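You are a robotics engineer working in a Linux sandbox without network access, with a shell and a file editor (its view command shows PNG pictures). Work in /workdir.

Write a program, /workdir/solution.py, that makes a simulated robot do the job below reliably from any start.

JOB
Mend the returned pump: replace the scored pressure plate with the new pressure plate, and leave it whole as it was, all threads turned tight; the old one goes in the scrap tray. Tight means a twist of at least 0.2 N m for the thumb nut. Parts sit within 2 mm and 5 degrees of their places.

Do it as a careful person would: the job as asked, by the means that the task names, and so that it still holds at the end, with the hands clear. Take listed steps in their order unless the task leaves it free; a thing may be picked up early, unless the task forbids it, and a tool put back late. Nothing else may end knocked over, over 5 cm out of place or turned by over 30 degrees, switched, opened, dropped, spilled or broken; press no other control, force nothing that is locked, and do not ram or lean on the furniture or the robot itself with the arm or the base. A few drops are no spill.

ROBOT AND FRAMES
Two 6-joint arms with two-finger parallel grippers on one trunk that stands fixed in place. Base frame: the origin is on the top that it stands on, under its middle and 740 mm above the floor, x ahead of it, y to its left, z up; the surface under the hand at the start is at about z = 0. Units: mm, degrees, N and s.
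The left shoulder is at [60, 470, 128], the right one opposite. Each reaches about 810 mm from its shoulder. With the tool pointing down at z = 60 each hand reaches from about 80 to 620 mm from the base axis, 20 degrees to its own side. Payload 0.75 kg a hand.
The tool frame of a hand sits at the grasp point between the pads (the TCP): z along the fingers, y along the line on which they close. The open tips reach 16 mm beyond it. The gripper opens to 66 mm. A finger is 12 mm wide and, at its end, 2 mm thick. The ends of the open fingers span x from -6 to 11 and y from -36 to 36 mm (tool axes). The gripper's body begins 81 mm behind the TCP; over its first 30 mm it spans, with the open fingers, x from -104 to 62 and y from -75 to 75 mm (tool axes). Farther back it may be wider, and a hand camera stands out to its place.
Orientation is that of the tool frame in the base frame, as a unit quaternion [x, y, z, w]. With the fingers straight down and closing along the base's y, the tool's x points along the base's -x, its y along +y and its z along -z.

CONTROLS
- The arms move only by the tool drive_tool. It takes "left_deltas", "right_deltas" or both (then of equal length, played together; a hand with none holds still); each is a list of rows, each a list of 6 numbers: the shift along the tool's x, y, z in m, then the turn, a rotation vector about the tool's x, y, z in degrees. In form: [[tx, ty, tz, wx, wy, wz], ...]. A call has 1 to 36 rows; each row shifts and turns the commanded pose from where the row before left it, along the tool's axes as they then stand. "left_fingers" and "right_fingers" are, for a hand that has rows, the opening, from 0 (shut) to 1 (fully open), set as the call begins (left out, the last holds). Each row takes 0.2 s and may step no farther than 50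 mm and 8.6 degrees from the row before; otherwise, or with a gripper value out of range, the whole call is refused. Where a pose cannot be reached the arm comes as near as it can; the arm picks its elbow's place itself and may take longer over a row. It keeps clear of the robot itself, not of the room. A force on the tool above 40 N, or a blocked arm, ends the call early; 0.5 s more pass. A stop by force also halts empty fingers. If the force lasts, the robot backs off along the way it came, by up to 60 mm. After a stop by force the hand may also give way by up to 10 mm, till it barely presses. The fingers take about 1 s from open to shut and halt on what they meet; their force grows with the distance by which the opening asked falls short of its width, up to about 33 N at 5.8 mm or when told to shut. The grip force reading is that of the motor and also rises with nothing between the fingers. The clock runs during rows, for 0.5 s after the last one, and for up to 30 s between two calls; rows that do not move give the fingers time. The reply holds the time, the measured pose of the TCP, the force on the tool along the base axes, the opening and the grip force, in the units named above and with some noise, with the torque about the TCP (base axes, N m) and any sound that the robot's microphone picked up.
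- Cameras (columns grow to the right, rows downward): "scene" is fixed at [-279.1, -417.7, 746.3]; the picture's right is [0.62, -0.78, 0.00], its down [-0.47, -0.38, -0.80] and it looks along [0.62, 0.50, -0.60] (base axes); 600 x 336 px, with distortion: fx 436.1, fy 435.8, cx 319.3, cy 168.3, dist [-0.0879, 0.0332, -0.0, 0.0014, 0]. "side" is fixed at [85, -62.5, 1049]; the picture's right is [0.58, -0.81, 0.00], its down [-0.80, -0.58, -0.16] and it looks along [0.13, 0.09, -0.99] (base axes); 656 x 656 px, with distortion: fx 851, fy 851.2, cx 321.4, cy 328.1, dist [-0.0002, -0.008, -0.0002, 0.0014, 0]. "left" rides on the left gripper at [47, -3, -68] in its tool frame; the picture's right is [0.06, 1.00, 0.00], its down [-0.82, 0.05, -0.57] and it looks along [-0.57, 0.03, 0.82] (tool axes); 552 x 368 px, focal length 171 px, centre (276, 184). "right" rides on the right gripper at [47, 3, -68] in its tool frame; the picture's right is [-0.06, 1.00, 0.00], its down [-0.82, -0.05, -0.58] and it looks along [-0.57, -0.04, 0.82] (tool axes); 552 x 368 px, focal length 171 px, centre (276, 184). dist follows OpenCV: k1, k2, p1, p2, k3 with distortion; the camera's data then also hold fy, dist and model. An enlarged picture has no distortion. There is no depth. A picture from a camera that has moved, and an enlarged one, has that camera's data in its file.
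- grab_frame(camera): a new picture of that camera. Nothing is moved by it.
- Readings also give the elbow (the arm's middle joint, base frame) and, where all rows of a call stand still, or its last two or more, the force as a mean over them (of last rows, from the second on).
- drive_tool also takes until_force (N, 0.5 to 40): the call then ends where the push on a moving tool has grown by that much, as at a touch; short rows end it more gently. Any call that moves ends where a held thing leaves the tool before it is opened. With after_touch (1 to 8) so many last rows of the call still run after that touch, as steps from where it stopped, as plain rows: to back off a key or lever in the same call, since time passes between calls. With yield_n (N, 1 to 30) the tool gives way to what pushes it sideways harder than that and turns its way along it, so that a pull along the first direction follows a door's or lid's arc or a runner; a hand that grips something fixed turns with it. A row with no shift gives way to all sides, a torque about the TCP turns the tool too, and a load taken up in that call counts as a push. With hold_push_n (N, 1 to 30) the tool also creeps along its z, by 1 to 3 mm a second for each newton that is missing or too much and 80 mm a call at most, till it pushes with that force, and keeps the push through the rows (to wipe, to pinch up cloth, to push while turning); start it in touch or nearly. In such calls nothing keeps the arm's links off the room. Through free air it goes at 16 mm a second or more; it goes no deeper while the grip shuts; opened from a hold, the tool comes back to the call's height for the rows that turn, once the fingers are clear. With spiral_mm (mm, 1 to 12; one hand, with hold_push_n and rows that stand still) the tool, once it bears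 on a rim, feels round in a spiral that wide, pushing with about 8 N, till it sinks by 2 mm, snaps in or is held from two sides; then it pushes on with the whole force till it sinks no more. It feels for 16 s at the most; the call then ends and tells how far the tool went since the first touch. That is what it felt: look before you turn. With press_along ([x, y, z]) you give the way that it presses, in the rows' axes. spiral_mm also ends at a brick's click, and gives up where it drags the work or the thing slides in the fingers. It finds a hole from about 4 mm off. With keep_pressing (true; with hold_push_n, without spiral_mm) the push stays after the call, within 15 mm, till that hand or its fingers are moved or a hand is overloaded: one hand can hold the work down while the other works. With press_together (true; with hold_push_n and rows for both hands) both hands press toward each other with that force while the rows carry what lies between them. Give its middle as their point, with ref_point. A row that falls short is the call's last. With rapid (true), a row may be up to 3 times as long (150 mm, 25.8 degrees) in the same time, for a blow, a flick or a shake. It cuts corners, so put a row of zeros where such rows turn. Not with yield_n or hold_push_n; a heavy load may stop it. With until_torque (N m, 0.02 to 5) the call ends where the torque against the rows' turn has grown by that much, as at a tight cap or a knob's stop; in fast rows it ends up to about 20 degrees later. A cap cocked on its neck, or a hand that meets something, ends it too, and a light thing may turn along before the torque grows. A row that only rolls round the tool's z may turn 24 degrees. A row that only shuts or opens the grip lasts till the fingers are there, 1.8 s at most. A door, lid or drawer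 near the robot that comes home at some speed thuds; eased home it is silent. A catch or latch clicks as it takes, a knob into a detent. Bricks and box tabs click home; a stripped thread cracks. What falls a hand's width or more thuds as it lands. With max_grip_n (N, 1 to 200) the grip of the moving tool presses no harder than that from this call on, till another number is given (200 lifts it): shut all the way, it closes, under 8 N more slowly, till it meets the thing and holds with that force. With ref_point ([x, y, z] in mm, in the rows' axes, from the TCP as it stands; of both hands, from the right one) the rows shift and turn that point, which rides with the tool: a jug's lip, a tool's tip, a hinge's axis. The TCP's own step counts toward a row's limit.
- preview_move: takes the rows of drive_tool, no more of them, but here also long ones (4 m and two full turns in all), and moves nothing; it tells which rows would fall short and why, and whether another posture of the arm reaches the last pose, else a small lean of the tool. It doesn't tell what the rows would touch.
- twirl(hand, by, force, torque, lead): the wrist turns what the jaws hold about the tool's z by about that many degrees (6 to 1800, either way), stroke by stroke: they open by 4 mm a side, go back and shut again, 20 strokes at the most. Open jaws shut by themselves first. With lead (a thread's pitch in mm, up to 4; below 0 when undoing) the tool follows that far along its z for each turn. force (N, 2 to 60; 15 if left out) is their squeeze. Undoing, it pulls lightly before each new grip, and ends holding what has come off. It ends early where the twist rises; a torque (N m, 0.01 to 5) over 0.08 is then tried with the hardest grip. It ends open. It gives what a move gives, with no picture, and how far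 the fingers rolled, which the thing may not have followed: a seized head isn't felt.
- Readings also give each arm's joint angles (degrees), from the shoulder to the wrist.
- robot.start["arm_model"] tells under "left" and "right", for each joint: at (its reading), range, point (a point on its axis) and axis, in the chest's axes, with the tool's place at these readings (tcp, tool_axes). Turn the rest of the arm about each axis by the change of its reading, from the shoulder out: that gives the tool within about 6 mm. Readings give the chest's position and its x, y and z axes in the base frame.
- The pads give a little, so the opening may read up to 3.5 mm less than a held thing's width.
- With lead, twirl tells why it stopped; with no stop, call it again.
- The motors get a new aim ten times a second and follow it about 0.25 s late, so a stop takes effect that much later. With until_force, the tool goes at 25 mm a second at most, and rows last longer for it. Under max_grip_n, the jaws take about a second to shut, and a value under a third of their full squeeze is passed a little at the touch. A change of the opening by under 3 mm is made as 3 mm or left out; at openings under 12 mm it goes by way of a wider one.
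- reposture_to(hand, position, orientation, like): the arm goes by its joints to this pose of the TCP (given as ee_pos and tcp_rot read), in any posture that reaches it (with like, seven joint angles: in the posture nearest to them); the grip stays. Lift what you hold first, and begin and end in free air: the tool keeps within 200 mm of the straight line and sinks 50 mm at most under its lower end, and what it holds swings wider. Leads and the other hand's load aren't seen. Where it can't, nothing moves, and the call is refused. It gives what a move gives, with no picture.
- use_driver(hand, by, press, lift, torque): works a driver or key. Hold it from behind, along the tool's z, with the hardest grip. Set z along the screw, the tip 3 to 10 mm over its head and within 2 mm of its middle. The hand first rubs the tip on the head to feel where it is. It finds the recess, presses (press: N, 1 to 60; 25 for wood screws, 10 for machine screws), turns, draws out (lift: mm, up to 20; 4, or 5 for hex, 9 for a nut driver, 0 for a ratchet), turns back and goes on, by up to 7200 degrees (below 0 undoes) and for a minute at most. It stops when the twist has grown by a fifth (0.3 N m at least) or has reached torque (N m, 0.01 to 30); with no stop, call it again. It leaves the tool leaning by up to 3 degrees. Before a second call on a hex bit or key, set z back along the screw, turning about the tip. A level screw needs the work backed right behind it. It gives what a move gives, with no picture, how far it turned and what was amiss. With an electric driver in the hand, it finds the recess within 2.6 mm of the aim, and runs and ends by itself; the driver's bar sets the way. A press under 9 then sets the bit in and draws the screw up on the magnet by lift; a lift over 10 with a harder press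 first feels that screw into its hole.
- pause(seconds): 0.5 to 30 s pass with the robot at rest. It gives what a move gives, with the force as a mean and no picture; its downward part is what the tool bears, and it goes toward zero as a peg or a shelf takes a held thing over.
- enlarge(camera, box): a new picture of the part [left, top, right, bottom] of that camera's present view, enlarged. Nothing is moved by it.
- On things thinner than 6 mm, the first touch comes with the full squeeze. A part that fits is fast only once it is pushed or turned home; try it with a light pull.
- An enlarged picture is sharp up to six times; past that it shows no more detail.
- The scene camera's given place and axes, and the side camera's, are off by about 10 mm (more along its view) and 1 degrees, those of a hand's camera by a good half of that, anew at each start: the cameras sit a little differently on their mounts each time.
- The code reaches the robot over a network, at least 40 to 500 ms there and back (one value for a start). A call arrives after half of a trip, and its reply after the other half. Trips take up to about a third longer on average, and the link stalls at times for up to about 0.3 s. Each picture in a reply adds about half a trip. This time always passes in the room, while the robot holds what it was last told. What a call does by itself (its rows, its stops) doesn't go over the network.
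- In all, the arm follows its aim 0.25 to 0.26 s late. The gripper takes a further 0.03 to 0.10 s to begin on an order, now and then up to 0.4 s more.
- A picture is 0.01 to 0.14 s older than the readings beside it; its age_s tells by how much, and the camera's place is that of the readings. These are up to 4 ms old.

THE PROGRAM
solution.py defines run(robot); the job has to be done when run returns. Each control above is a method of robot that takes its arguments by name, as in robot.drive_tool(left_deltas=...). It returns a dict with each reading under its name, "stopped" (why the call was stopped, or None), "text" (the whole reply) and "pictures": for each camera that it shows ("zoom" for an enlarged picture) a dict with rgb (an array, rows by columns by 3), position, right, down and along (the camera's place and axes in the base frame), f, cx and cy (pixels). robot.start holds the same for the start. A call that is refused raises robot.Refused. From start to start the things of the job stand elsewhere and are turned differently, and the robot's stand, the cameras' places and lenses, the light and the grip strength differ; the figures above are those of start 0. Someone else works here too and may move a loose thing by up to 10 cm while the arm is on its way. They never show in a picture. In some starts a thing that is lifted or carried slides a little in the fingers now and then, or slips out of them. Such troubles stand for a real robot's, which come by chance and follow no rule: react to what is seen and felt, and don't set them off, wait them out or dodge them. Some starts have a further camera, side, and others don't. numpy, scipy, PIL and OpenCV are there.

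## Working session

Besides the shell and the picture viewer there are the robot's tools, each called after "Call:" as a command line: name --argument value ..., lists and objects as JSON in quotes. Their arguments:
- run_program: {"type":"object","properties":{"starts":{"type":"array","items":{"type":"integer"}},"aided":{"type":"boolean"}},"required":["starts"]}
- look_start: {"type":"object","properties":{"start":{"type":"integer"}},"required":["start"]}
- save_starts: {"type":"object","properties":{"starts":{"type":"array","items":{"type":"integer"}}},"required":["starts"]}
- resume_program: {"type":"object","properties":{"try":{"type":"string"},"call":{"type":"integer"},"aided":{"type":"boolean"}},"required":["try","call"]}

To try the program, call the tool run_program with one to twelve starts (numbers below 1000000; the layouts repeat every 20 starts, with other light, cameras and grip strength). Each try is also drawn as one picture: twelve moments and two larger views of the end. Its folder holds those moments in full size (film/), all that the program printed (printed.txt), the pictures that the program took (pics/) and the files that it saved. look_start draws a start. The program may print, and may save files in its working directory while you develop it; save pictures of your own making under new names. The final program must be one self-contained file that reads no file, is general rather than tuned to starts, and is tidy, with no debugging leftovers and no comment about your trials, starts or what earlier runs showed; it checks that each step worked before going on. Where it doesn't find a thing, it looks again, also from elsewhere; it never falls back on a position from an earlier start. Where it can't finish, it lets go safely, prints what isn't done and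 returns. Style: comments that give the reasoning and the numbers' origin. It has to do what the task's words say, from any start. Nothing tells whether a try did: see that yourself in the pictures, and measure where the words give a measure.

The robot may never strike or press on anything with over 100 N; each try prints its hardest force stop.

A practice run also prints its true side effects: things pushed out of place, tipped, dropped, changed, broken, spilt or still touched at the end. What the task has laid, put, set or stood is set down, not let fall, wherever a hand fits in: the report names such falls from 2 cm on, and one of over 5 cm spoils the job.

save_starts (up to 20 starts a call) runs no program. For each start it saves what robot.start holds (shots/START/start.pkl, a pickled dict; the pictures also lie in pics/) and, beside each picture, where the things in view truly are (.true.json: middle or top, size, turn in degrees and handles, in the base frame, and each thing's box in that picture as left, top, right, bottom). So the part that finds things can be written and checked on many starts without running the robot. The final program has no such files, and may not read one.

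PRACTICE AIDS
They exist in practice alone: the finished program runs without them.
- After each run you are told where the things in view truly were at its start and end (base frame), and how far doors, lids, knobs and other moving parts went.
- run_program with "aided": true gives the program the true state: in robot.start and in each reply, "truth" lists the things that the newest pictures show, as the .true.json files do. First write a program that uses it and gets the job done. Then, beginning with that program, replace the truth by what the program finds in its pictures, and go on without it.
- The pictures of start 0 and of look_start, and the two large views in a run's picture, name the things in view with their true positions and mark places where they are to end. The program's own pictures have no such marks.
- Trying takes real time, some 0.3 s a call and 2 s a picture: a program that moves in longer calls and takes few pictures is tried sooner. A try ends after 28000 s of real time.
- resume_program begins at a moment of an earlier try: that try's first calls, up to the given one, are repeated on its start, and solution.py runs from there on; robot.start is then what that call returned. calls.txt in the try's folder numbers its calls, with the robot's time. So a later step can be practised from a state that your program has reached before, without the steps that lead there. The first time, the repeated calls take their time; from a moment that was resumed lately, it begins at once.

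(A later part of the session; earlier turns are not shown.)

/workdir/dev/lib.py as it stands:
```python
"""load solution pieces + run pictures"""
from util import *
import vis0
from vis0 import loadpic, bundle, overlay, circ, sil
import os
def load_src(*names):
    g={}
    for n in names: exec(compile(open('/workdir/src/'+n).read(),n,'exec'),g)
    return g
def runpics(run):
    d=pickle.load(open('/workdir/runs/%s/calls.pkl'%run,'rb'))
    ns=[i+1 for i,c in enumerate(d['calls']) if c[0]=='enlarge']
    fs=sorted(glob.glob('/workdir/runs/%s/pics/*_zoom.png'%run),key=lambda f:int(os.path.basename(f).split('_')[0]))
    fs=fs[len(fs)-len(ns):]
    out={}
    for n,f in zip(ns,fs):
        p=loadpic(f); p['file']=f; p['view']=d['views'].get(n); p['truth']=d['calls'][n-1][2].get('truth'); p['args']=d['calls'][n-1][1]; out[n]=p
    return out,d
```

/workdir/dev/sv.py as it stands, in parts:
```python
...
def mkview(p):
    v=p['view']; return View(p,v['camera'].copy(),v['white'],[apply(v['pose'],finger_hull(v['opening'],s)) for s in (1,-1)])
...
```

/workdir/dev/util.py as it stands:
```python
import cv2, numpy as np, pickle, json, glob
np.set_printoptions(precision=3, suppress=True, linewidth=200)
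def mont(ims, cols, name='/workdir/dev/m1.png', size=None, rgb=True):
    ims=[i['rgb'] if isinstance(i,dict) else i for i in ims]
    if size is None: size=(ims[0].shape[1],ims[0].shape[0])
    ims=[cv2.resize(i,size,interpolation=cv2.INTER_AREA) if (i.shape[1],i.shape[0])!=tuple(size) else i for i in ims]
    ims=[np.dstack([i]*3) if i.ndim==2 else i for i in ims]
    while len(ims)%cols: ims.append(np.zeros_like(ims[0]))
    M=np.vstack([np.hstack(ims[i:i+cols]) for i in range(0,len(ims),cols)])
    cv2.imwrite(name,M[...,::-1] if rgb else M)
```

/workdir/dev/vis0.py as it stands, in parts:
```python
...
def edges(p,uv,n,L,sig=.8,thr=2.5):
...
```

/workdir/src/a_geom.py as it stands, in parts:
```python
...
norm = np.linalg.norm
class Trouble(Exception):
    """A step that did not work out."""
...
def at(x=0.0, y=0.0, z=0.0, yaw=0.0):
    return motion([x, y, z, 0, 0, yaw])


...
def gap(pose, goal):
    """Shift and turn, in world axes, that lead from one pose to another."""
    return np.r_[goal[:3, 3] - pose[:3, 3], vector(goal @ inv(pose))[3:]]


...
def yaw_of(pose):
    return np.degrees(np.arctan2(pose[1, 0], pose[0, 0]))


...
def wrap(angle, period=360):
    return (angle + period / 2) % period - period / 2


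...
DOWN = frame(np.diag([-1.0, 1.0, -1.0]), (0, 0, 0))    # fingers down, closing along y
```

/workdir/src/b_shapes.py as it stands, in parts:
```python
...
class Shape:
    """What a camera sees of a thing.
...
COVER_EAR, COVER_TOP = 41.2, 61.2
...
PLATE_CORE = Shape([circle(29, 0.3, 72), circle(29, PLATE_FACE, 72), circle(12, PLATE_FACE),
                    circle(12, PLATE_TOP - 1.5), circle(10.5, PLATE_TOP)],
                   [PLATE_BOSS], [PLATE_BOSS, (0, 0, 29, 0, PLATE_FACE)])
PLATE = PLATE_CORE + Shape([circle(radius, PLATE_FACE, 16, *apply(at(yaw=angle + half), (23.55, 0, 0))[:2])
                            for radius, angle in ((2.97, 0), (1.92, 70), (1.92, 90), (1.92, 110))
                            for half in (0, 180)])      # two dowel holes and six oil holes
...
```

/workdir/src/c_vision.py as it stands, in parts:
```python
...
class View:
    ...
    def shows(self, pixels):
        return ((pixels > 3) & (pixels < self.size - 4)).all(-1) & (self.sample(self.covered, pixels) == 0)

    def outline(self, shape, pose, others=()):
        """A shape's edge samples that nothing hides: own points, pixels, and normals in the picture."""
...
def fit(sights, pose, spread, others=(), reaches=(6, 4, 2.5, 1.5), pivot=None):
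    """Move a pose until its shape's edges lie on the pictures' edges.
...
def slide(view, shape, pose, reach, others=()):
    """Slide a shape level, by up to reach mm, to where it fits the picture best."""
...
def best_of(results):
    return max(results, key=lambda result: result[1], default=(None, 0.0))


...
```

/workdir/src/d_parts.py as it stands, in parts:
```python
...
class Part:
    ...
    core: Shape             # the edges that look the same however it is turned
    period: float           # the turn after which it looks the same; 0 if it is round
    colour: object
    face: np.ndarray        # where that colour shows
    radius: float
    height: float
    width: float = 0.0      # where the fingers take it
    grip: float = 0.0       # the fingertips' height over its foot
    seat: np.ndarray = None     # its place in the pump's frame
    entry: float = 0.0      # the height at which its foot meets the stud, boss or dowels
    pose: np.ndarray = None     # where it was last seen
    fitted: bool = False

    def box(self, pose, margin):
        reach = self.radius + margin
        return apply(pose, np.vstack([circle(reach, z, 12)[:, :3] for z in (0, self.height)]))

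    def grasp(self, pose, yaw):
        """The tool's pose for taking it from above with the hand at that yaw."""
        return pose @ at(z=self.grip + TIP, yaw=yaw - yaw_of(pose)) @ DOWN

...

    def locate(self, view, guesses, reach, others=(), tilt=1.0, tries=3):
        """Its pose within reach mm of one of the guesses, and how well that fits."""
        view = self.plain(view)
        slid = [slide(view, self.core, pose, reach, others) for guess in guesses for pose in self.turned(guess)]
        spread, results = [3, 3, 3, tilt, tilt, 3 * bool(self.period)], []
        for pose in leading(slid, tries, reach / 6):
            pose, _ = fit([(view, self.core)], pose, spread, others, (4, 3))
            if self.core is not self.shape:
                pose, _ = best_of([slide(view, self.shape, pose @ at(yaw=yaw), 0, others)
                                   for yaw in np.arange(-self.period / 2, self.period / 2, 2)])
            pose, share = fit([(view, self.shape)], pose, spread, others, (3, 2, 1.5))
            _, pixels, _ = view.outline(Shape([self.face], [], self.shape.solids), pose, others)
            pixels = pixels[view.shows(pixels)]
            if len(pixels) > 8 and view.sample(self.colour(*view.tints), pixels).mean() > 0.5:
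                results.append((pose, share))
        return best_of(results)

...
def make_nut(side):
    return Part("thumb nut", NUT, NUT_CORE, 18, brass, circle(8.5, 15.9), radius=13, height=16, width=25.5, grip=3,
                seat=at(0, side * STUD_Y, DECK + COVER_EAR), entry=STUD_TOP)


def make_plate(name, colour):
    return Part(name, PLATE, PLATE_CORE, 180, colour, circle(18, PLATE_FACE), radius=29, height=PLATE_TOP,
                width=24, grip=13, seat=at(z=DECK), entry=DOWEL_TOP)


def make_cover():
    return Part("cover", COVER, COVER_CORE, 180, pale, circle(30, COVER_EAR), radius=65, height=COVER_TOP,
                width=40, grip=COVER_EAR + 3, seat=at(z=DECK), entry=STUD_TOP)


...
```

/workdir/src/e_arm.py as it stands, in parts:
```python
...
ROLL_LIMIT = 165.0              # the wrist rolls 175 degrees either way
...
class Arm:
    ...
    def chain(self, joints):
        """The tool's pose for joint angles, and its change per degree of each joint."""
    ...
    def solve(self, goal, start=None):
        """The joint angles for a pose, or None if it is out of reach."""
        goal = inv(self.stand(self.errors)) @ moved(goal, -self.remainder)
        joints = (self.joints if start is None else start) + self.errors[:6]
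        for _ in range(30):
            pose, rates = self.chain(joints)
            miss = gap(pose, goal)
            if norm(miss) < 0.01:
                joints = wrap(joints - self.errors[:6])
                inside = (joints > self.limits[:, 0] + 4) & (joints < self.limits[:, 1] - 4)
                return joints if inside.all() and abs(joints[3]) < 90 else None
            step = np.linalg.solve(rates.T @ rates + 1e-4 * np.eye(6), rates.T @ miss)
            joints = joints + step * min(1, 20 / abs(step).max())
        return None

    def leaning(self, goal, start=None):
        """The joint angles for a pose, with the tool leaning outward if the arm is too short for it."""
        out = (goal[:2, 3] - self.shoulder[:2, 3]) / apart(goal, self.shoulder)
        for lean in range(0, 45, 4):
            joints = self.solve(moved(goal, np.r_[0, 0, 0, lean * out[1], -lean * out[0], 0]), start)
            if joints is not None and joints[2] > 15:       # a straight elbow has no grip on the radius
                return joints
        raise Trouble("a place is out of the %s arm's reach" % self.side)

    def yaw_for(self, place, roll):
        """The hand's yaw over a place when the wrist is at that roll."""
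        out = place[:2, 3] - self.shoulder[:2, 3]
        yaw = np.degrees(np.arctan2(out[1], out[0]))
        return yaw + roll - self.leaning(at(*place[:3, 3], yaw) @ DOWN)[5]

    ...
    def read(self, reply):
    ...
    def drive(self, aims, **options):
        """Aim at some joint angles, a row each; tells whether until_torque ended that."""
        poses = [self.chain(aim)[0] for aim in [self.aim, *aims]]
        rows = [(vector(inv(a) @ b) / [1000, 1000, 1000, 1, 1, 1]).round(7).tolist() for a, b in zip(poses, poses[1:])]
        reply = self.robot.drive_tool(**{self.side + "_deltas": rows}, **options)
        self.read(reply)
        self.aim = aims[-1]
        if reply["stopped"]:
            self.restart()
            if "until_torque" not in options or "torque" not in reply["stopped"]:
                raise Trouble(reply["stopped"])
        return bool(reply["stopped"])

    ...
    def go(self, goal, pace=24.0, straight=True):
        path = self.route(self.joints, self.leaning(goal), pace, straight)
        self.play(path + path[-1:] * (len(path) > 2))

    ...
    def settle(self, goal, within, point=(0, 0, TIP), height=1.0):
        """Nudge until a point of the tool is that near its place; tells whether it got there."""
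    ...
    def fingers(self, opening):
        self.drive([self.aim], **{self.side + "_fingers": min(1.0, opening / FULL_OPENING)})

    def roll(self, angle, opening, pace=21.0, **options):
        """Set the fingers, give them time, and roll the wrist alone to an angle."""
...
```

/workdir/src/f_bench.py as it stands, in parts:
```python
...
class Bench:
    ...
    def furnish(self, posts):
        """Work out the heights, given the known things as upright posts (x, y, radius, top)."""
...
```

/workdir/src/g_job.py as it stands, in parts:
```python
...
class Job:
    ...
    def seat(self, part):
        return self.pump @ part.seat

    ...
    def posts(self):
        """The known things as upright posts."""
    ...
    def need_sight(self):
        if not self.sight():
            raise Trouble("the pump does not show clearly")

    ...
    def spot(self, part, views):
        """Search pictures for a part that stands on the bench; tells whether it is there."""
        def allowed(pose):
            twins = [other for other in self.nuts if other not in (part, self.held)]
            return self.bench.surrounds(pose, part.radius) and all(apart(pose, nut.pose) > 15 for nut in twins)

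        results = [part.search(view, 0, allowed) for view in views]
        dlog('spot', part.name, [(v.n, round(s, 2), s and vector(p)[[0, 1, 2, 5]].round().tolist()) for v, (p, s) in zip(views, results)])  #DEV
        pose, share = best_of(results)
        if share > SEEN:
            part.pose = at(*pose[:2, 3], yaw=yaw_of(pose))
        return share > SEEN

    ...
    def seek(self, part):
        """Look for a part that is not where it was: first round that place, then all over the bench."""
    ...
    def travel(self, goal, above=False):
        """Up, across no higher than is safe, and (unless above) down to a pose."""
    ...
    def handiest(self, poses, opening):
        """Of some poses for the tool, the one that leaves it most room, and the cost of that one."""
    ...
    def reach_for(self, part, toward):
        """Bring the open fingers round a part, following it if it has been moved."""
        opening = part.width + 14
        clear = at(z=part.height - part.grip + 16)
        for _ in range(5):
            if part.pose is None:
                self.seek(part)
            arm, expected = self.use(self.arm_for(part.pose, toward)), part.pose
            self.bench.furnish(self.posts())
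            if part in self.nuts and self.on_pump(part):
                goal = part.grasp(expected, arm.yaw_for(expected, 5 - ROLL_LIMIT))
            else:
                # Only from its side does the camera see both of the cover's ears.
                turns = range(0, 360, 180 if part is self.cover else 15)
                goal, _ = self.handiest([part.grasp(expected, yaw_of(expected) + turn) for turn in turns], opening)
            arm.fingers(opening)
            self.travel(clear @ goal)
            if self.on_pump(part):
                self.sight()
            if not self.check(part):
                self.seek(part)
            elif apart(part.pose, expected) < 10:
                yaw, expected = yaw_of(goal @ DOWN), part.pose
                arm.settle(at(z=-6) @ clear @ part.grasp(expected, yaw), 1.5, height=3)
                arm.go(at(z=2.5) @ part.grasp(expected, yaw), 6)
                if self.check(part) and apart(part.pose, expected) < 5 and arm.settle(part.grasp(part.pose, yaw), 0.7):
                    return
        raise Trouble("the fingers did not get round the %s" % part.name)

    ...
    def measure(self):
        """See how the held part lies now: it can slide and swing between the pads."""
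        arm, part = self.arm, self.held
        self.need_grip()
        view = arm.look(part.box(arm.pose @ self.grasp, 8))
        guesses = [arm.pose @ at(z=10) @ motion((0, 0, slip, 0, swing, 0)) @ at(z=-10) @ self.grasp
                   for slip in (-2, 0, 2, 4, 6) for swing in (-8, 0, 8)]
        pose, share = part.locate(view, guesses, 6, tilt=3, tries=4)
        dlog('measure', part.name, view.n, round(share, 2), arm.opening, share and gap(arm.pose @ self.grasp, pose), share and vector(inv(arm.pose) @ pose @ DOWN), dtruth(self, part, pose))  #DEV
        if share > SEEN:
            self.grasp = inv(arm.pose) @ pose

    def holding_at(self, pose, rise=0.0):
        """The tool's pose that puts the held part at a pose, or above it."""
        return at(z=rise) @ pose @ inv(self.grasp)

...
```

```bash
cd /workdir; sed -n '331,$p' src/g_job.py; cat src/z_dev.py; cat mk.sh
```

```text
            raise Trouble("there is no room to put the %s down" % part.name)
        self.travel(self.holding_at(place, 22))
        self.set_down(place)

    def scrap(self):
        """Stand the held part in the middle of the tray."""
        part, tray = self.held, self.tray
        for _ in range(4):
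            expected = tray.pose
            self.bench.furnish(self.posts())
            poses = [self.holding_at(at(*expected[:2, 3], TRAY_FLOOR, yaw)) for yaw in range(0, 360, 15)]
            place = self.handiest(poses, part.width + 14)[0] @ self.grasp
            self.travel(self.holding_at(place, 100))
            if not self.check(tray):
                self.seek(tray)
            elif apart(tray.pose, expected) < 10:
                break
        place[:2, 3] = tray.pose[:2, 3]
        self.arm.go(self.holding_at(place, 22), 12)
        self.set_down(place)
        self.arm.go(self.holding_at(place, 100), 16)
        if not (self.check(part) and self.check(tray) and apart(part.pose, tray.pose) < 45):
            raise Trouble("the %s is not in the tray" % part.name)

    # -- putting together

    def insert(self, place):
        """Line the held part up over its place on the pump and lower it there."""
        arm, part = self.arm, self.held
        entry = part.entry - place[2, 3]
        self.travel(self.holding_at(place, entry + 14))
        for _ in range(4):
            self.need_sight()
            self.measure()
            arm.settle(self.holding_at(place, entry + 5), 1.5, self.grasp[:3, 3], 2)
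            self.need_sight()
            self.measure()
            arm.settle(self.holding_at(place, entry + 2), 0.4, self.grasp[:3, 3])
            if part is not self.spring:
                if arm.lower(self.holding_at(place, -2)) < 3.3:
                    return
            elif arm.lower(self.holding_at(place, 1.5)) < 1:
                # The spring has over 2 mm of play round the boss, and a hand that presses wanders.
                self.sight()
                arm.settle(self.holding_at(place, 1), 0.4, self.grasp[:3, 3])
                return
            arm.go(self.holding_at(place, entry + 8), 5)
        raise Trouble("the %s does not go home" % part.name)

    def sits(self, part):
        """Whether a part is seen on its seat, well within the 2 mm and 5 degrees allowed."""
        self.sight()
        part.fitted = False
        if self.check(part, (-3, 0, 3, 6), tilt=3):
            miss = inv(self.seat(part)) @ part.pose
            askew = abs(wrap(yaw_of(miss), 180)) if part.period == 180 else 0
            dlog('sits', part.name, vector(miss))  #DEV
            part.fitted = norm(miss[:3, 3]) < 1.4 and max(tilt_of(miss), askew) < 3.5
        return part.fitted

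    def refit(self):
        part = self.held
        if part in self.nuts:
            self.start_nut(part)
            self.run_down(part)
            self.tighten(part)
            self.held, self.grasp = part, inv(self.arm.pose) @ self.seat(part)
        else:
            self.bench.furnish(self.posts())
            turns = range(0, 360, 180 if part.period == 180 else 30)
            poses = [self.holding_at(self.seat(part) @ at(yaw=turn)) for turn in turns]
            self.insert(self.handiest(poses, part.width + 12)[0] @ self.grasp)
        self.let_go()
        if not self.sits(part):
            raise Trouble("the %s does not sit right" % part.name)

    # -- the nuts

    def regrip(self, nut, roll):
        """Open round a nut on its stud, roll the wrist, and centre on the nut; gives its height over its seat."""
        arm = self.arm
        arm.roll(roll, nut.width + 9)
        if not (self.check(nut) and self.on_pump(nut)):
            raise Trouble("a nut is not on its stud")
        nut.pose = at(*nut.pose[:3, 3])
        arm.settle(nut.grasp(nut.pose, yaw_of(arm.pose @ DOWN)), 0.9, height=1.3)
        return nut.pose[2, 3] - nut.seat[2, 3]

    def turn(self, nut, roll, **options):
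        stopped = self.arm.roll(roll, 0, **options)
        dlog('turn', stopped, self.arm.joints[5], self.arm.opening, self.arm.force)  #DEV
        if not self.gripping(nut):
            raise Trouble("the fingers missed the nut")
        return stopped

    def unscrew(self, nut):
        """Turn a nut, a whole roll of the wrist at a time, till it follows a light pull."""
        arm, rise = self.arm, nut.pose[2, 3] - nut.seat[2, 3]
        for _ in range(12):
            self.turn(nut, ROLL_LIMIT)
            if rise + PITCH > THREAD - 0.5:
                before, sag = arm.pose, arm.sag
                arm.go(at(z=7) @ before, 4)
                dlog('pull', rise, arm.pose[2, 3] - before[2, 3], arm.force)  #DEV
                if arm.pose[2, 3] - before[2, 3] > 3.5:
                    nut.pose = arm.pose @ inv(before) @ nut.pose
                    return
                arm.relax(sag)
            rise = self.regrip(nut, -ROLL_LIMIT)
        raise Trouble("a nut does not come off")

    def start_nut(self, nut):
        """Set the held nut on its stud and turn it under a light push, so that the thread takes."""
        arm = self.arm
        start = at(z=THREAD) @ self.seat(nut)
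        self.insert(start @ at(yaw=arm.yaw_for(start, ROLL_LIMIT - 5) - yaw_of(self.holding_at(start) @ DOWN)))
        nut.pose, self.held, sag = start, None, arm.sag
        arm.go(at(z=-1.5) @ arm.pose, 4)
        if not self.turn(nut, -ROLL_LIMIT, pace=15, until_torque=SNUG):
            arm.relax(sag)

    def run_down(self, nut):
        """Turn a nut down till it is snug, which must be on its seat and not in a crossed thread."""
        rise = self.regrip(nut, ROLL_LIMIT)
        for _ in range(12):
            snug = self.turn(nut, -ROLL_LIMIT, pace=21 if rise > 2 * PITCH else 10, until_torque=SNUG)
            rise = self.regrip(nut, ROLL_LIMIT)
            if snug and rise < 1.5:
                return
        raise Trouble("a nut does not run down its stud")

    def tighten(self, nut):
        """Turn a snug nut in small steps; the pads slip before the thread can come to harm."""
        arm, most = self.arm, 0.0
        for _ in range(4):
            arm.roll(arm.joints[5] - 8, nut.width + 9)
            friction, peak = max(0.02, arm.mean_twist(6)), 0.0
            self.turn(nut, arm.joints[5] - 6)
            for _ in range(16):
                arm.drive([arm.aim - [0, 0, 0, 0, 0, 3]])
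                twist = arm.mean_twist(2 if peak < 0.2 else 5) - friction
                peak = max(peak, twist)
                dlog('tighten', arm.aim[5] - arm.joints[5], arm.opening, friction, twist)  #DEV
                if twist > TIGHT or twist < peak - 0.08:
                    break
            most = max(most, peak)
            if most > TIGHT_ENOUGH:
                return arm.drive([np.r_[arm.aim[:5], arm.joints[5]]])
            self.regrip(nut, ROLL_LIMIT)
        raise Trouble("a nut took only %.2f N m" % most)

    # -- the whole

    def bring(self, part, target):
        """Carry a part to the bench, the tray or its seat, from hand to hand over the bench if need be."""
        for _ in range(3):
            if target == "tray" and self.tray.pose is None:
                self.seek(self.tray)
            toward = {"bench": None, "tray": self.tray.pose, "pump": self.seat(part)}[target]
            if not self.held:
                self.take(part, toward)
            if target == "bench":
                return self.park([self.arm])
            if self.arm_for(toward) is self.arm:
                return self.scrap() if target == "tray" else self.refit()
            self.park(self.arms)
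        raise Trouble("the %s cannot be handed over" % part.name)

    def recover(self):
        """After trouble, note whether the part is still held and get clear."""
        arm = self.arm
        if self.held and not self.gripping(self.held):
            self.held.pose, self.held = arm.pose @ self.grasp, None
        if not self.held:
            arm.fingers(max(arm.opening + 10, 36))
        arm.go(at(z=25) @ arm.pose, 5)

    def persist(self, step, *details):
        for attempts_left in range(4, -1, -1):
            try:
                return step(*details)
            except (Trouble, self.robot.Refused):
                dlog('TROUBLE', _tb.format_exc()[-500:])  #DEV
                if not attempts_left:
                    raise
                self.recover()

    def plan(self):
        outer = self.nuts + [self.cover, self.ring, self.spring]
        return ([(part, "bench") for part in outer] + [(self.old, "tray"), (self.new, "pump")]
                + [(part, "pump") for part in outer[::-1]])


def run(robot):
    job = Job(robot)
    job.survey()
    for part, target in job.plan():
        dlog('=====', part.name, target)  #DEV
        job.persist(job.bring, part, target)
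    job.retire()
    print("The pump is mended.")


# ================= development only
import pickle as _pk, time as _time, traceback as _tb, os as _os
np.set_printoptions(precision=1, suppress=True, linewidth=200)
cv2.setNumThreads(1)
_LOG = []
_N = [0, 0.0]
def dlog(*a):
    if _LOG: print('[%d %.0f]' % tuple(_N), *[round(float(x), 2) if isinstance(x, float) else x for x in a], file=_LOG[0], flush=True)
class _Proxy:
    def __init__(s, r): s._r = r; s.start = r.start; s.Refused = r.Refused; s.calls = []; s.truth = r.start.get('truth')
    def __getattr__(s, n):
        f = getattr(s._r, n)
        def g(**k):
            try: r = f(**k)
            except Exception as e:
                dlog('REFUSED', n, e); raise
            _N[0] += 1; _N[1] = r.get('t', _N[1])
            for p in r['pictures'].values(): p['n'] = _N[0]
            if r.get('truth'): s.truth = r['truth']
            s.calls.append((n, k, {a: b for a, b in r.items() if a != 'pictures'}))
            extra = [l for l in r['text'].split('\n') if not l.startswith(('t:', 'left_', 'right_', 'chest', 'left joints', 'right joints', 'taken', 'stop')) and 'of its own' not in l]
            if extra or r['stopped']: dlog('  >>', n, {a: b for a, b in k.items() if 'deltas' not in a}, r['stopped'], extra)
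            return r
        return g
_run, _vinit = run, View.__init__
_VIEWS = {}
def _vi(s, picture, *a):
    _vinit(s, picture, *a); s.n = picture.get('n', 0)
View.__init__ = _vi
_look = Arm.look
def _lk(s, *a, **k):
    v = _look(s, *a, **k); _VIEWS[v.n] = dict(camera=v.camera.copy(), pose=s.pose, opening=s.opening, joints=s.joints, mount=s.mount, white=s.white, side=s.side)
    if _JOB: j = _JOB[0]; _VIEWS[v.n].update(pump=j.pump, parts=[(p.pose, p.fitted) for p in j.parts], held=j.held and j.parts.index(j.held), grasp=j.grasp)
    return v
Arm.look = _lk
_JOB = []; _jinit = Job.__init__
def _ji(s, r): _jinit(s, r); _JOB[:] = [s]
Job.__init__ = _ji
_settle = Arm.settle
def _st(s, goal, within, point=(0, 0, TIP), *a, **k):
    n = _N[0]; e0 = gap(s.pose @ at(*point), goal @ at(*point)); r = _settle(s, goal, within, point, *a, **k)
    dlog('  settle', within, r, _N[0] - n, e0[:3], '->', gap(s.pose @ at(*point), goal @ at(*point))); return r
Arm.settle = _st
def dtruth(job, part, pose):
    if not job.robot.truth or pose is None: return ''
    c = [t for t in job.robot.start['truth'] if t['name'] == 'pump cover']
    if not c: return ''
    p = apply(inv(job.pump) @ pose, (0, 0, part.height / 2))
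    w = part.name.split(); ts = [t for t in job.robot.truth if w[0] in t['name'] and w[-1] in t['name'] and 'centre' in t]
    if not ts: return 'T:none'
    d = [p - np.array(t['centre']) + [*c[0]['centre'][:2], 0] for t in ts]; i = int(np.argmin(norm(d, axis=1)))
    return 'T:%s z%.0f y%.0f t%.0f' % (d[i], ts[i]['centre'][2], ts[i]['yaw'], ts[i]['tilt'])
def dmap(job, name='map.png'):
    b = job.bench; b.furnish(job.posts())
    im = np.dstack([b.bare * 120, np.clip(b.tight * 2, 0, 255), np.clip(b.tight, 0, 255)]).astype(np.uint8)[::-1, ::-1]
    cv2.imwrite(name, cv2.resize(im, None, fx=2, fy=2, interpolation=cv2.INTER_NEAREST))
def run(robot):
    _LOG.append(open('log.txt', 'w')); p = _Proxy(robot); t = _time.time()
    try: _run(p)
    except BaseException:
        dlog(_tb.format_exc()); print(_tb.format_exc()[-300:])
    finally:
        _pk.dump(dict(calls=p.calls, views=_VIEWS), open('calls.pkl', 'wb')); dlog('real', _time.time() - t, 'cpu', _time.process_time())
#!/bin/bash
# mk.sh final | mk.sh [extra dev files]
cd /workdir/src
if [ "$1" = final ]; then cat [a-g]_*.py | grep -v '#DEV$' > ../solution.py
else cat [a-g]_*.py "$@" z_dev.py > ../solution.py; fi
python3 -m py_compile ../solution.py
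```

```bash
cd /workdir/dev; cat sv.py; cat mkdata.py; cat sm.py; cat lg.sh; python3 sm.py 013 | cut -c1-220 | head -70
```

```text
"""common: exec solution pieces; rebuild views of a run"""
import sys; sys.path.insert(0,'/workdir/dev')
from lib import *
import time
for _f in sorted(glob.glob('/workdir/src/[a-g]_*.py')):
    exec(compile(''.join(l if not l.rstrip().endswith('#DEV') else '\n' for l in open(_f)),_f,'exec'),globals())
np.set_printoptions(precision=1, suppress=True, linewidth=200)
def mkview(p):
    v=p['view']; return View(p,v['camera'].copy(),v['white'],[apply(v['pose'],finger_hull(v['opening'],s)) for s in (1,-1)])
def draw(view,items,k=1):
    im=cv2.resize(view.rgb,None,fx=k,fy=k,interpolation=cv2.INTER_CUBIC).copy()
    for it,c in zip(items,[(255,0,0),(0,200,0),(0,0,255),(255,0,255),(255,160,0)]*3):
        if it[1] is None: continue
        _,px,_=view.outline(*it)
        for u,v in px[view.shows(px)]: cv2.circle(im,(int(((u+.5)*k-.5)*16),int(((v+.5)*k-.5)*16)),14,c,-1,cv2.LINE_AA,4)
    return im
def label(im,t):
    im=im.copy(); cv2.putText(im,str(t),(5,20),0,0.6,(0,0,0),3); cv2.putText(im,str(t),(5,20),0,0.6,(255,255,0),1); return im
from sv import *
import re
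def data(runs,names):
    D=[]
    for r in runs:
        P,d=runpics(r); L=open('/workdir/runs/%s/log.txt'%r).read()
        c=[t for n in P for t in P[n]['truth'] or [] if t['name']=='pump cover']
        if not c: continue
        c=c[0]['centre']
        for kind,name,n in re.findall(r'(check|measure) (%s) (\d+) 0\.[1-9]'%names,L):
            p=P[int(n)]; w=name.split(); t=[t for t in p['truth'] if w[0] in t['name'] and w[-1] in t['name']]
            if not t: continue
            t=t[0]; T=p['view']['pump']@at(t['centre'][0]-c[0],t['centre'][1]-c[1],t['centre'][2],t['yaw'])
            D.append((r[9:]+':'+n,kind,name,p,t,T))
    return D
if __name__=='__main__':
    runs=[os.path.basename(r) for a in sys.argv[3:] for r in sorted(glob.glob('/workdir/runs/%s*'%a))]
    D=data(runs,sys.argv[1]); pickle.dump(D,open(sys.argv[2],'wb')); print(len(D))
import sys,glob,re
for f in sorted([g for a in sys.argv[1:] for g in glob.glob('/workdir/runs/%s/log.txt'%(a+'*' if len(a)==3 else a))],key=lambda f:(f[14:17],int(re.search(r'start(\d+)',f)[1]))):
    L=open(f).read().split('\n'); st=''; last=''; out=[]; tq=[]; nf=0
    for i,l in enumerate(L):
        m=re.match(r'\[(\d+) \d+\] (.*)',l)
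        if m: last=m[1]
        if '=====' in l: st=l.split('===== ')[1]
        if 'settle' in l and 'False' in l: nf+=1
        if 'tighten' in l and m and 'tighten' not in L[i+1]: tq.append(max(float(x.split()[-1]) for x in L[max(0,i-3):i+1] if 'tighten' in x))
        if re.search(r'Trouble:|Refused:|Error',l): out.append('  %s %s: %s'%(last,st,re.sub(r'.*?(Trouble|Refused): |\(the readings.*|; the commanded.*','',l)[:110]))
        elif '>>' in l and 'torque grew' not in l and not l.endswith('[]'): out.append('  %s %s: %s'%(last,st,l[l.rindex("['"):][:110] if "['" in l else l[-110:]))
        elif m and re.search(r'\] (check|measure) ',l):
            g=re.search(r'(check|measure) ([a-z ]+) \d+ ([\d.]+) (?:[\d.]+ )?(\[.*?\])?',l)
            v=[float(x) for x in g[4][1:-1].split()] if g[4] else [0]*6
            if float(g[3])<0.5 or (g[1]=='measure' and (max(map(abs,v[:3]))>2 or (max(map(abs,v[3:5]))>4))): out.append('  %s %s: %s %s %s %s %s'%(last,st,g[1],g[2],g[3],v,l[l.rindex('] z')+2:] if '] z' in l else ''))
        elif m and re.search(r'\] sight 0\.([0-4]|5[0-5])',l): out.append('  %s %s: %s'%(last,st,m[2][:10]))
    print(f.split('/')[3],'calls',last,'unsettled',nf,'torque',tq); print('\n'.join(out[:14]+['  ...%d more'%(len(out)-14)]*(len(out)>14)),end='\n' if out else '')
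#!/bin/bash
# lg.sh run from to [width]
awk -v a=$2 -v b=$3 '/^\[[0-9]+ [0-9]+\]/{n=substr($1,2)+0; if(n>=a&&n<=b) print; next} /Trouble:|Refused:/{if(n>=a&&n<=b) print}' /workdir/runs/$1/log.txt | grep -v TROUBLE | sed -e 's/  */ /g' -e 's/\[ /[/g' -e 's/ \]/]/g' -e 's/\([0-9]\)\. /\1 /g' -e 's/\.0\b//g' -e 's/-0 /0 /g' -e 's/^\[\([0-9]*\) [0-9]*\]/\1/' | cut -c1-${4:-150}
013_start1 calls 684 unsettled 0 torque [0.32, 0.26]
  129 thumb nut bench: measure thumb nut 0.83 [-0.2, 0.2, 2.4, -0.9, 0.8, -3.7] z134 y44 t1
  276 new plate pump: stopped in row 9 (right hand): the held thing left the tool
  281 new plate pump: check new plate 0.0 [0, 0, 0, 0, 0, 0] 
  323 new plate pump: measure new plate 0.72 [-0.1, -0.1, -2.3, -0.2, 0.2, 1.3] z101 y90 t1
013_start2 calls 622 unsettled 0 torque [0.37, 0.35]
  235 scored plate tray: check scored plate 0.0 [0, 0, 0, 0, 0, 0] 
013_start3 calls 707 unsettled 0 torque [0.25, 0.25, 0.24, 0.27, 0.32]
  112 thumb nut bench: stopped in row 12 (left hand): the force on the tool passed its limit at 58 N 
013_start4 calls 324 unsettled 2 torque []
  243 scored plate tray: stopped in row 10 (right hand): the held thing left the tool
  248 scored plate tray: check scored plate 0.0 [0, 0, 0, 0, 0, 0] 
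  294 new plate pump: measure new plate 0.72 [-0.1, 0.1, -7.2, -0.4, 0.3, -86.3] z94 y-177 t0
  313 new plate pump: ['left hand out of reach, approached as far as the arm can: row 1 (row 1: joint 6 at its end (1 is at the shou
  324 new plate pump: row 33 steps farther than a row can; nothing moved
  324 new plate pump: row 33 steps farther than a row can; nothing moved
  324 new plate pump: a place is out of the left arm's reach
013_start5 calls 690 unsettled 0 torque [0.34, 0.23, 0.38]
013_start7 calls 633 unsettled 0 torque [0.34, 0.32]
  129 thumb nut bench: ['heard: thud']
  129 thumb nut bench: stopped in row 12 (left hand): the held thing left the tool
  134 thumb nut bench: check thumb nut 0.0 [0, 0, 0, 0, 0, 0] 
  260 scored plate tray: measure scored plate 0.71 [0.1, -0.0, -3.5, -0.1, -0.0, -2.4] z40 y-150 t0
  322 plate spring pump: measure plate spring 0.84 [0.1, 0.3, -4.2, 1.0, -0.4, -15.0] z110 y-161 t1
  541 thumb nut pump: check thumb nut 0.0 [0, 0, 0, 0, 0, 0] 
013_start9 calls 25 unsettled 0 torque []
  25 : a place is out of the right arm's reach
013_start10 calls 648 unsettled 0 torque [0.31, 0.36]
  553 thumb nut pump: measure thumb nut 0.85 [0.1, -0.5, -2.3, -1.6, -0.3, 0.3] z139 y48 t1
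013_start11 calls 900 unsettled 10 torque [0.3, 0.28]
  420 new plate pump: the new plate does not go home
013_start12 calls 892 unsettled 0 torque [-0.01, 0.0, 0.02, 0.01]
  126 thumb nut bench: measure thumb nut 0.83 [-0.0, -0.3, 2.2, -1.4, 0.2, -1.1] z137 y45 t2
  239 scored plate tray: check scored plate 0.0 [0, 0, 0, 0, 0, 0] 
  439 thumb nut pump: stopped in row 8 (left hand): the held thing left the tool
  444 thumb nut pump: check thumb nut 0.0 [0, 0, 0, 0, 0, 0] 
  474 thumb nut pump: check thumb nut 0.47 [0.6, -3.2, -3.7, -0.6, -0.2, -5.2] z115 y130 t180
  724 thumb nut pump: a nut took only 0.04 N m
  797 thumb nut pump: a nut does not come off
  880 thumb nut pump: a nut does not come off
  892 thumb nut pump: stopped in row 12 (left hand): the force on the tool passed its limit at 46 N 
  892 thumb nut pump: stopped in row 12 (left hand): the force on the tool passed its limit at 46 N 
013_start14 calls 631 unsettled 1 torque [0.32, 0.32]
013_start15 calls 675 unsettled 0 torque [0.32, 0.2, 0.43]
  81 thumb nut bench: measure thumb nut 0.79 [0.3, -0.5, 2.1, -0.4, 0.3, -2.0] z136 y46 t0
  165 cover bench: measure cover 0.73 [-1.0, 0.5, -9.5, 0.5, 1.2, 0.3] z44 y-88 t2
  291 new plate pump: measure new plate 0.65 [0.0, 0.1, -4.9, 0.3, -0.1, -7.0] z99 y83 t1
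  408 cover pump: measure cover 0.78 [-0.4, 0.1, -6.1, 0.1, 0.7, -0.1] z157 y-90 t0
```

```bash
cd /workdir/dev; cat lib.py | head -60; cat > t_pl.py <<'E'
from sv import *
D=pickle.load(open('pl.pkl','rb'))
part=make_plate('new plate',brass)
HOLES=Shape([PLATE.edges[len(PLATE_CORE.edges):]],[],PLATE.solids)
out=[]
for nm,kind,name,p,t,T in D:
    v=mkview(p); V=p['view']
    g=V['pose']@V['grasp'] if kind=='measure' else V['parts'][6][0]
    pose,share=part.locate(v,[at(z=z)@g for z in (-6,-3,0,3)],8,tilt=3,tries=4)
    if pose is None: print(nm,'none'); continue
    yaws=np.arange(-90,90,2)
    base=pose@at(yaw=yaw_of(T)+90-yaw_of(pose))
    sc=[];sc0=[]
    for y in yaws:
        q=base@at(yaw=y)
        _,px,_=v.outline(HOLES,q)
        sc.append(slide(v,HOLES,q,0.3)[1]*len(px)); sc0.append(slide(v,PLATE,q,0)[1])
    sc=np.array(sc); i=sc.argmax(); far=abs(wrap(yaws-yaws[i],180))>10
    _,px,_=v.outline(HOLES,base)
    print(nm,kind,'%.2f'%share,'now %.0f'%wrap(yaw_of(pose)-yaw_of(base),180),'new',yaws[i],'%.0f %.0f'%(sc[i],sc[far].max()),'vis',v.shows(px).sum(),'rel %.0f'%wrap(yaw_of(base)-yaw_of(V['pose']@DOWN),180))
E
python3 t_pl.py > t_pl.txt; grep measure t_pl.txt | awk 'NR%2==0' | head -50
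```

```text
"""load solution pieces + run pictures"""
from util import *
import vis0
from vis0 import loadpic, bundle, overlay, circ, sil
import os
def load_src(*names):
    g={}
    for n in names: exec(compile(open('/workdir/src/'+n).read(),n,'exec'),g)
    return g
def runpics(run):
    d=pickle.load(open('/workdir/runs/%s/calls.pkl'%run,'rb'))
    ns=[i+1 for i,c in enumerate(d['calls']) if c[0]=='enlarge']
    fs=sorted(glob.glob('/workdir/runs/%s/pics/*_zoom.png'%run),key=lambda f:int(os.path.basename(f).split('_')[0]))
    fs=fs[len(fs)-len(ns):]
    out={}
    for n,f in zip(ns,fs):
        p=loadpic(f); p['file']=f; p['view']=d['views'].get(n); p['truth']=d['calls'][n-1][2].get('truth'); p['args']=d['calls'][n-1][1]; out[n]=p
    return out,d
0:274 measure 0.76 now -0 new 0 28 20 vis 48 rel -90
0:298 measure 0.82 now 1 new 0 38 25 vis 60 rel -75
13:284 measure 0.76 now -1 new 0 33 25 vis 57 rel -74
13:291 measure 0.75 now 0 new 0 33 22 vis 56 rel -75
6:269 measure 0.73 now -1 new 0 36 18 vis 59 rel 30
8:311 measure 0.79 now -0 new 0 40 23 vis 64 rel -75
8:318 measure 0.73 now 0 new 0 40 22 vis 64 rel -75
1:293 measure 0.73 now 0 new 0 42 20 vis 68 rel -59
1:319 measure 0.77 now -0 new 0 31 19 vis 60 rel -75
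1:326 measure 0.73 now -0 new 0 28 16 vis 63 rel -75
10:293 measure 0.68 now -1 new -2 37 22 vis 61 rel -74
10:318 measure 0.76 now 0 new 0 37 21 vis 57 rel -25
11:275 measure 0.56 now -87 new 0 25 16 vis 41 rel -15
11:294 measure 0.62 now -67 new -2 22 18 vis 41 rel -15
11:331 measure 0.61 now -67 new 0 22 14 vis 41 rel -15
11:365 measure 0.61 now -74 new -20 21 20 vis 42 rel -16
11:402 measure 0.62 now -75 new -2 21 18 vis 41 rel -15
11:440 measure 0.60 now -67 new -2 20 19 vis 41 rel -15
11:466 measure 0.51 now -88 new -2 25 17 vis 41 rel -15
12:287 measure 0.62 now -1 new -2 32 17 vis 67 rel 60
14:280 measure 0.67 now -1 new 0 27 13 vis 54 rel 15
14:299 measure 0.69 now -0 new 0 28 16 vis 54 rel 15
15:291 measure 0.65 now 0 new 0 36 20 vis 78 rel 53
2:276 measure 0.76 now -0 new 0 37 21 vis 58 rel 75
2:282 measure 0.73 now -0 new 0 24 13 vis 58 rel 75
3:307 measure 0.73 now 1 new 0 37 23 vis 64 rel -30
4:290 measure 0.73 now 0 new 0 26 13 vis 39 rel 15
4:310 measure 0.76 now -0 new 0 37 25 vis 58 rel 15
5:286 measure 0.71 now -0 new 0 38 23 vis 62 rel 75
5:317 measure 0.69 now -0 new -2 31 19 vis 60 rel 75
7:285 measure 0.62 now -0 new 0 48 26 vis 71 rel 60
7:291 measure 0.68 now 0 new 0 44 22 vis 72 rel 60
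```

```bash
cd /workdir/dev; awk '{r=$9/$8; if (r>0.72 || $7>2 || $7<-2 || $5>3 || $5<-3) print}' t_pl.txt | grep -v '^11:[34]'; wc -l t_pl.txt; awk '{a=$13<0?-$13:$13; k=int((a+7)/15)*15; n[$2 k]++; s[$2 k]+=$8-$9} END{for(k in n) print k,n[k],s[k]/n[k]}' t_pl.txt | sort
```

```text
0:291 check 0.70 now -0 new 0 39 30 vis 58 rel -74
13:284 measure 0.76 now -1 new 0 33 25 vis 57 rel -74
1:311 check 0.70 now 0 new 0 34 28 vis 62 rel -75
11:275 measure 0.56 now -87 new 0 25 16 vis 41 rel -15
11:278 measure 0.64 now -1 new 0 28 21 vis 41 rel -15
11:294 measure 0.62 now -67 new -2 22 18 vis 41 rel -15
118 t_pl.txt
check15 8 29.625
check30 9 37.8889
check45 2 36
check60 11 39.7273
check75 22 32.3182
check90 2 26
measure15 19 8.36842
measure30 9 15.5556
measure45 1 15
measure60 11 17.7273
measure75 22 13.7273
measure90 2 8.5
```

```bash
cd /workdir/dev; tail -22 ../runs/013_start9/log.txt | cut -c1-200; python3 - <<'E'
import pickle,numpy as np
d=pickle.load(open('/workdir/runs/013_start9/calls.pkl','rb'))
for c in d['calls'][-6:]: print(c[0],c[2].get('right_joint angles'),c[2].get('right_ee_pos'))
s=pickle.load(open('/workdir/shots/9/start.pkl','rb')); print(s['arm_model']['right']['range'])
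E
```

```text
    job.survey()
    ~~~~~~~~~~^^
  File "solution.py", line 1015, in survey
    self.use(arm)
    ~~~~~~~~^^^^^
  File "solution.py", line 1103, in use
    self.retire()
    ~~~~~~~~~~~^^
  File "solution.py", line 1108, in retire
    self.travel(at(230, np.sign(self.arm.shoulder[1, 3]) * 430, HIGH) @ DOWN)
    ~~~~~~~~~~~^^^^^^^^^^^^^^^^^^^^^^^^^^^^^^^^^^^^^^^^^^^^^^^^^^^^^^^^^^^^^^
  File "solution.py", line 1123, in travel
    up, over = (arm.leaning(at(z=max(0, level - pose[2, 3])) @ pose) for pose in (arm.pose, goal))
    ^^^^^^^^
  File "solution.py", line 1123, in <genexpr>
    up, over = (arm.leaning(at(z=max(0, level - pose[2, 3])) @ pose) for pose in (arm.pose, goal))
                ~~~~~~~~~~~^^^^^^^^^^^^^^^^^^^^^^^^^^^^^^^^^^^^^^^^^
  File "solution.py", line 650, in leaning
    raise Trouble("a place is out of the %s arm's reach" % self.side)
<run_path>.Trouble: a place is out of the right arm's reach

[25 44] real 56.36 cpu 5.84
drive_tool [67.7, 37.0, 0.0, 35.6, 0.2, 88.0, 67.1] [280.3, 67.4, 233.1]
enlarge None None
drive_tool [64.7, 32.3, 0.0, 41.4, 5.0, 105.9, 93.8] [258.4, -11.1, 235.1]
enlarge None None
drive_tool [62.2, 50.1, 0.0, 13.1, 6.5, 104.2, 24.3] [310.7, 52.7, 215.8]
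enlarge None None
[[-175.0, 175.0], [-104.0, 70.0], [0.0, 0.0], [2.0, 178.0], [-175.0, 175.0], [-105.0, 126.0], [-175.0, 175.0]]
```

```bash
cd /workdir/src; cp -r ../src ../src_013; python3 - <<'E'
import re
def sub(f,a,b,n=1):
    s=open(f).read(); assert s.count(a)>=1,(f,a); open(f,'w').write(s.replace(a,b,n))
# --- yaw
sub('d_parts.py','''    def locate(self, view, guesses, reach, others=(), tilt=1.0, tries=3):
        """Its pose within reach mm of one of the guesses, and how well that fits."""''','''    def spin(self, view, pose, turn, others):
        """The pose turned, by up to turn degrees, so that most of its holes, ears or flutes fit."""
        turn = min(turn, self.period / 2)
        poses = [pose @ at(yaw=yaw) for yaw in np.arange(-turn, turn, 2)]
        return max(poses, key=lambda pose: slide(view, self.shape, pose, 0.3, others)[1]
                   * len(view.outline(self.shape, pose, others)[0]))

    def locate(self, view, guesses, reach, others=(), tilt=1.0, turn=90, tries=3):
        """Its pose within reach mm of one of the guesses, and how well that fits."""''')
sub('d_parts.py','''                pose, _ = best_of([slide(view, self.shape, pose @ at(yaw=yaw), 0, others)
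                                   for yaw in np.arange(-self.period / 2, self.period / 2, 2)])
''','''                pose = self.spin(view, pose, turn, others)
''')
sub('d_parts.py','''    seat: np.ndarray = None ''','''    turns: tuple = tuple(range(0, 360, 15))     # the yaws that the hand may have to it
    seat: np.ndarray = None ''')
sub('d_parts.py','''    fitted: bool = False
''','''    lost: bool = False
    fitted: bool = False
''')
sub('d_parts.py','''def make_plate(name, colour):
''','''def make_plate(name, colour):
    turns = [turn for turn in range(0, 360, 15) if 30 <= turn % 90 <= 60]      # both kinds of hole show
''')
sub('d_parts.py','width=24, grip=13, seat','width=24, grip=13, turns=turns, seat')
sub('d_parts.py','''def make_cover():
''','''def make_cover():
    # Only from its side does the camera see both ears.
''')
sub('d_parts.py','grip=COVER_EAR + 3, seat','grip=COVER_EAR + 3, turns=(0, 180), seat')
sub('d_parts.py','width=25.5, grip=3,','width=25.5, grip=3.5,')
sub('g_job.py','''                # Only from its side does the camera see both of the cover's ears.
                turns = range(0, 360, 180 if part is self.cover else 15)
''','')
sub('g_job.py','yaw_of(expected) + turn) for turn in turns]','yaw_of(expected) + turn) for turn in part.turns]')
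sub('g_job.py','6, tilt=3, tries=4)','6, tilt=3, turn=40, tries=4)')
# --- reach
sub('e_arm.py','''    def leaning(self, goal, start=None):
        """The joint angles for a pose, with the tool leaning outward if the arm is too short for it."""
''','''    def leaning(self, goal):
        """The joint angles for a pose, with the tool leaning outward if the arm is too short for it."""
''')
sub('e_arm.py','0]), start)','0]))')
sub('e_arm.py','''            joints = joints + step * min(1, 20 / abs(step).max())
''','''            joints = joints + step * min(1, 20 / abs(step).max())
            joints[2] = max(joints[2], 5)       # the elbow bends one way only
''')
sub('e_arm.py','''        poses = [self.chain(aim)[0] for aim in [self.aim, *aims]]
''','''        aims = np.clip(aims, *(self.limits + [1, -1]).T)
        poses = [self.chain(aim)[0] for aim in [self.aim, *aims]]
''')
# --- regrip
sub('g_job.py','''        """Open round a nut on its stud, roll the wrist, and centre on the nut; gives its height over its seat."""
        arm = self.arm
        arm.roll(roll, nut.width + 9)
''','''        """Roll the wrist back and centre on a nut on its stud; gives its height over its seat."""
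        arm = self.arm
        arm.fingers(nut.width + 8)
        arm.go(at(z=19) @ arm.pose, 9)      # open fingers would sweep too near the cover's boss
        arm.roll(roll, nut.width + 8)
        arm.go(at(z=1) @ nut.grasp(nut.pose, yaw_of(arm.pose @ DOWN)), 7)
''')
# --- lost
sub('g_job.py','''            if part.pose is None:
                self.seek(part)''','''            if part.pose is None or part.lost:
                self.seek(part)''')
sub('g_job.py','''            part.pose = at(*pose[:2, 3], yaw=yaw_of(pose))
''','''            part.pose, part.lost = at(*pose[:2, 3], yaw=yaw_of(pose)), False
''')
sub('g_job.py','''            self.held.pose, self.held = arm.pose @ self.grasp, None
''','''            self.held.pose, self.held.lost = at(*(arm.pose @ self.grasp)[:2, 3]), True
            self.held = None
''')
# --- insert
sub('g_job.py','''    def insert(self, place):
        """Line the held part up over its place on the pump and lower it there."""
        arm, part = self.arm, self.held
        entry = part.entry - place[2, 3]
        self.travel(self.holding_at(place, entry + 14))
        for _ in range(4):
            self.need_sight()
            self.measure()
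            arm.settle(self.holding_at(place, entry + 5), 1.5, self.grasp[:3, 3], 2)
            self.need_sight()
            self.measure()
            arm.settle(self.holding_at(place, entry + 2), 0.4, self.grasp[:3, 3])
''','''    def line_up(self, places, entry):
        """Hold the part just over the entry to the handiest of some places; gives that place."""
        arm = self.arm
        for _ in range(4):
            self.bench.furnish(self.posts())
            place = self.handiest([self.holding_at(place) for place in places], self.held.width + 12)[0] @ self.grasp
            self.travel(self.holding_at(place, entry + 14))
            for rise, within, height in ((5, 1.5, 2), (2, 0.4, 1)):
                self.need_sight()
                self.measure()
                goal = self.holding_at(place, entry + rise)
                if arm.solve(goal) is None or norm(gap(arm.pose, goal)[3:]) > 20:
                    break
                arm.settle(goal, within, self.grasp[:3, 3], height)
            else:
                return place
        raise Trouble("the %s keeps turning in the fingers" % self.held.name)

    def insert(self, places):
        """Lower the held part to one of some places on the pump that differ in yaw only."""
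        arm, part = self.arm, self.held
        entry = part.entry - places[0][2, 3]
        for _ in range(4):
            place = self.line_up(places, entry)
''')
sub('g_job.py','''            self.bench.furnish(self.posts())
            turns = range(0, 360, 180 if part.period == 180 else 30)
            poses = [self.holding_at(self.seat(part) @ at(yaw=turn)) for turn in turns]
            self.insert(self.handiest(poses, part.width + 12)[0] @ self.grasp)
''','''            step = 360 if part is self.cover else 180 if part is self.new else 30
            self.insert([self.seat(part) @ at(yaw=turn) for turn in range(0, 360, step)])
''')
sub('g_job.py','''        self.insert(start @ at(yaw=arm.yaw_for(start, ROLL_LIMIT - 5) - yaw_of(self.holding_at(start) @ DOWN)))
''','''        self.insert([start @ at(yaw=arm.yaw_for(start, ROLL_LIMIT - 15) - yaw_of(self.holding_at(start) @ DOWN))])
''')
E
cd ../dev; ./lg.sh 013_start1 150 200 130 | grep -v lower; ./lg.sh 013_start1 400 450 130 | grep -E 'cover|travel'
```

```text
150 settle 0.7 True 4 [0.7 0 2.7] -> [0.6 -0.3 0 0.2 -0.3 -0.2]
153 measure cover 153 0.81 39.3 [0.4 0 -0.1 -0.3 -1.1 -0.1] [-2.7 0 61 0 -1.5 0.4] T:[-0.2 -0.5 0.3] z151 y-90 t1
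153 park cover [300 305 0 0 0 -0.4] -23.87
153 travel left [298.9 305 83.] 0 level 200
155 measure cover 155 0.82 39.3 [0 0 0 0 0 -0.] [-2.7 0 60.9 0 -1.5 0.4] T:[1.8 0.1 0.2] z55 y-88 t1
156 settle 3 True 1 [-2.1 1.5 -6.6] -> [0.4 -1.1 0.5 0.2 -0.3 0.]
163 ===== backing ring bench
164 travel left [331 68.4 129.2] 57 level 160
166 sight 0.80 166 [-0.4 -0.2 0.5 0 -0.1 -0.1]
167 check backing ring 167 0.88 [-0.1 -0.2 1 -0.1 0.1 -0.] T:[-0.1 -0.2 1.2] z93 y-90 t0
168 settle 1.5 True 1 [2.8 1.1 -5.1] -> [-0.3 0.4 0.6 -0.3 0.2 0.2]
170 check backing ring 170 0.88 [-0.1 0.1 -0.4 0.1 0 0.] T:[-0.1 -0.1 0.8] z93 y-90 t0
177 settle 0.7 True 7 [-0.5 -0.2 -2.4] -> [-0.4 0.2 -0.2 -0.3 -0.4 0.1]
180 measure backing ring 180 0.87 38.4 [0 0 -0.1 0 0.1 0.] [0.2 -0.1 17.9 0.6 -0.2 59.9] T:[-0.2 -0.4 0.9] z107 y-90 t0
180 park backing ring [165 170 0 0 0 -59.9] -19.46
180 travel left [165.2 169.9 39.9] 0 level 160
182 measure backing ring 182 0.78 38.4 [-0.7 0.1 0 0.7 -0.1 -0.] [0.9 0 17.9 -0.1 0.1 59.9] T:[1 2.8 -0.4] z29 y-143 t1
183 settle 3 True 1 [-1.2 -1 -6.6] -> [-0.1 -0.8 0 -0.3 0.3 0.3]
190 ===== plate spring bench
191 travel left [331 68.4 121.2] 57 level 160
193 sight 0.75 193 [0 -0.1 0 0 0.1 0.1]
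194 check plate spring 194 0.72 [-0.1 0.7 0.1 1.2 0.5 -90.] T:[-0.2 0.6 0.2] z82 y-90 t0
196 settle 1.5 True 2 [-0.1 2.4 -5.3] -> [0 -0.4 1.3 -0.4 0.1 0.3]
198 check plate spring 198 0.66 [0.1 0.4 0.1 0.1 0 0.] T:[-0.1 1 0.3] z82 y-90 t0
405 travel left [330.9 68.1 127.8] 72 level 160
430 ===== cover pump
431 travel left [299.7 304.2 93.3] -1 level 160
433 check cover 433 0.78 [0.9 -0.3 0.8 0.1 0 -0.] T:[2.3 0.6 0.5] z31 y-88 t0
436 check cover 436 0.79 [0 0.3 0 0 0 0.1] T:[2.3 0.9 0.5] z31 y-88 t0
440 measure cover 440 0.85 39.3 [0.2 0.1 0.2 0 0 -0.] [-0.4 0 59.4 0.1 0 -0.6] T:[2.6 0.6 0.8] z46 y-88 t0
440 travel left [331.3 68.4 191.7] 176 level 200
444 measure cover 444 0.85 39.3 [0 0 0.1 0 0 -0.] [-0.4 0 59.3 0.1 0 -0.6] T:[0.7 -0.4 1.4] z161 y90 t1
448 measure cover 448 0.84 39.3 [0 0 0 0 0 -0.] [-0.4 0 59.3 0.1 0 -0.6] T:[1.5 0.4 0.4] z154 y90 t1
```

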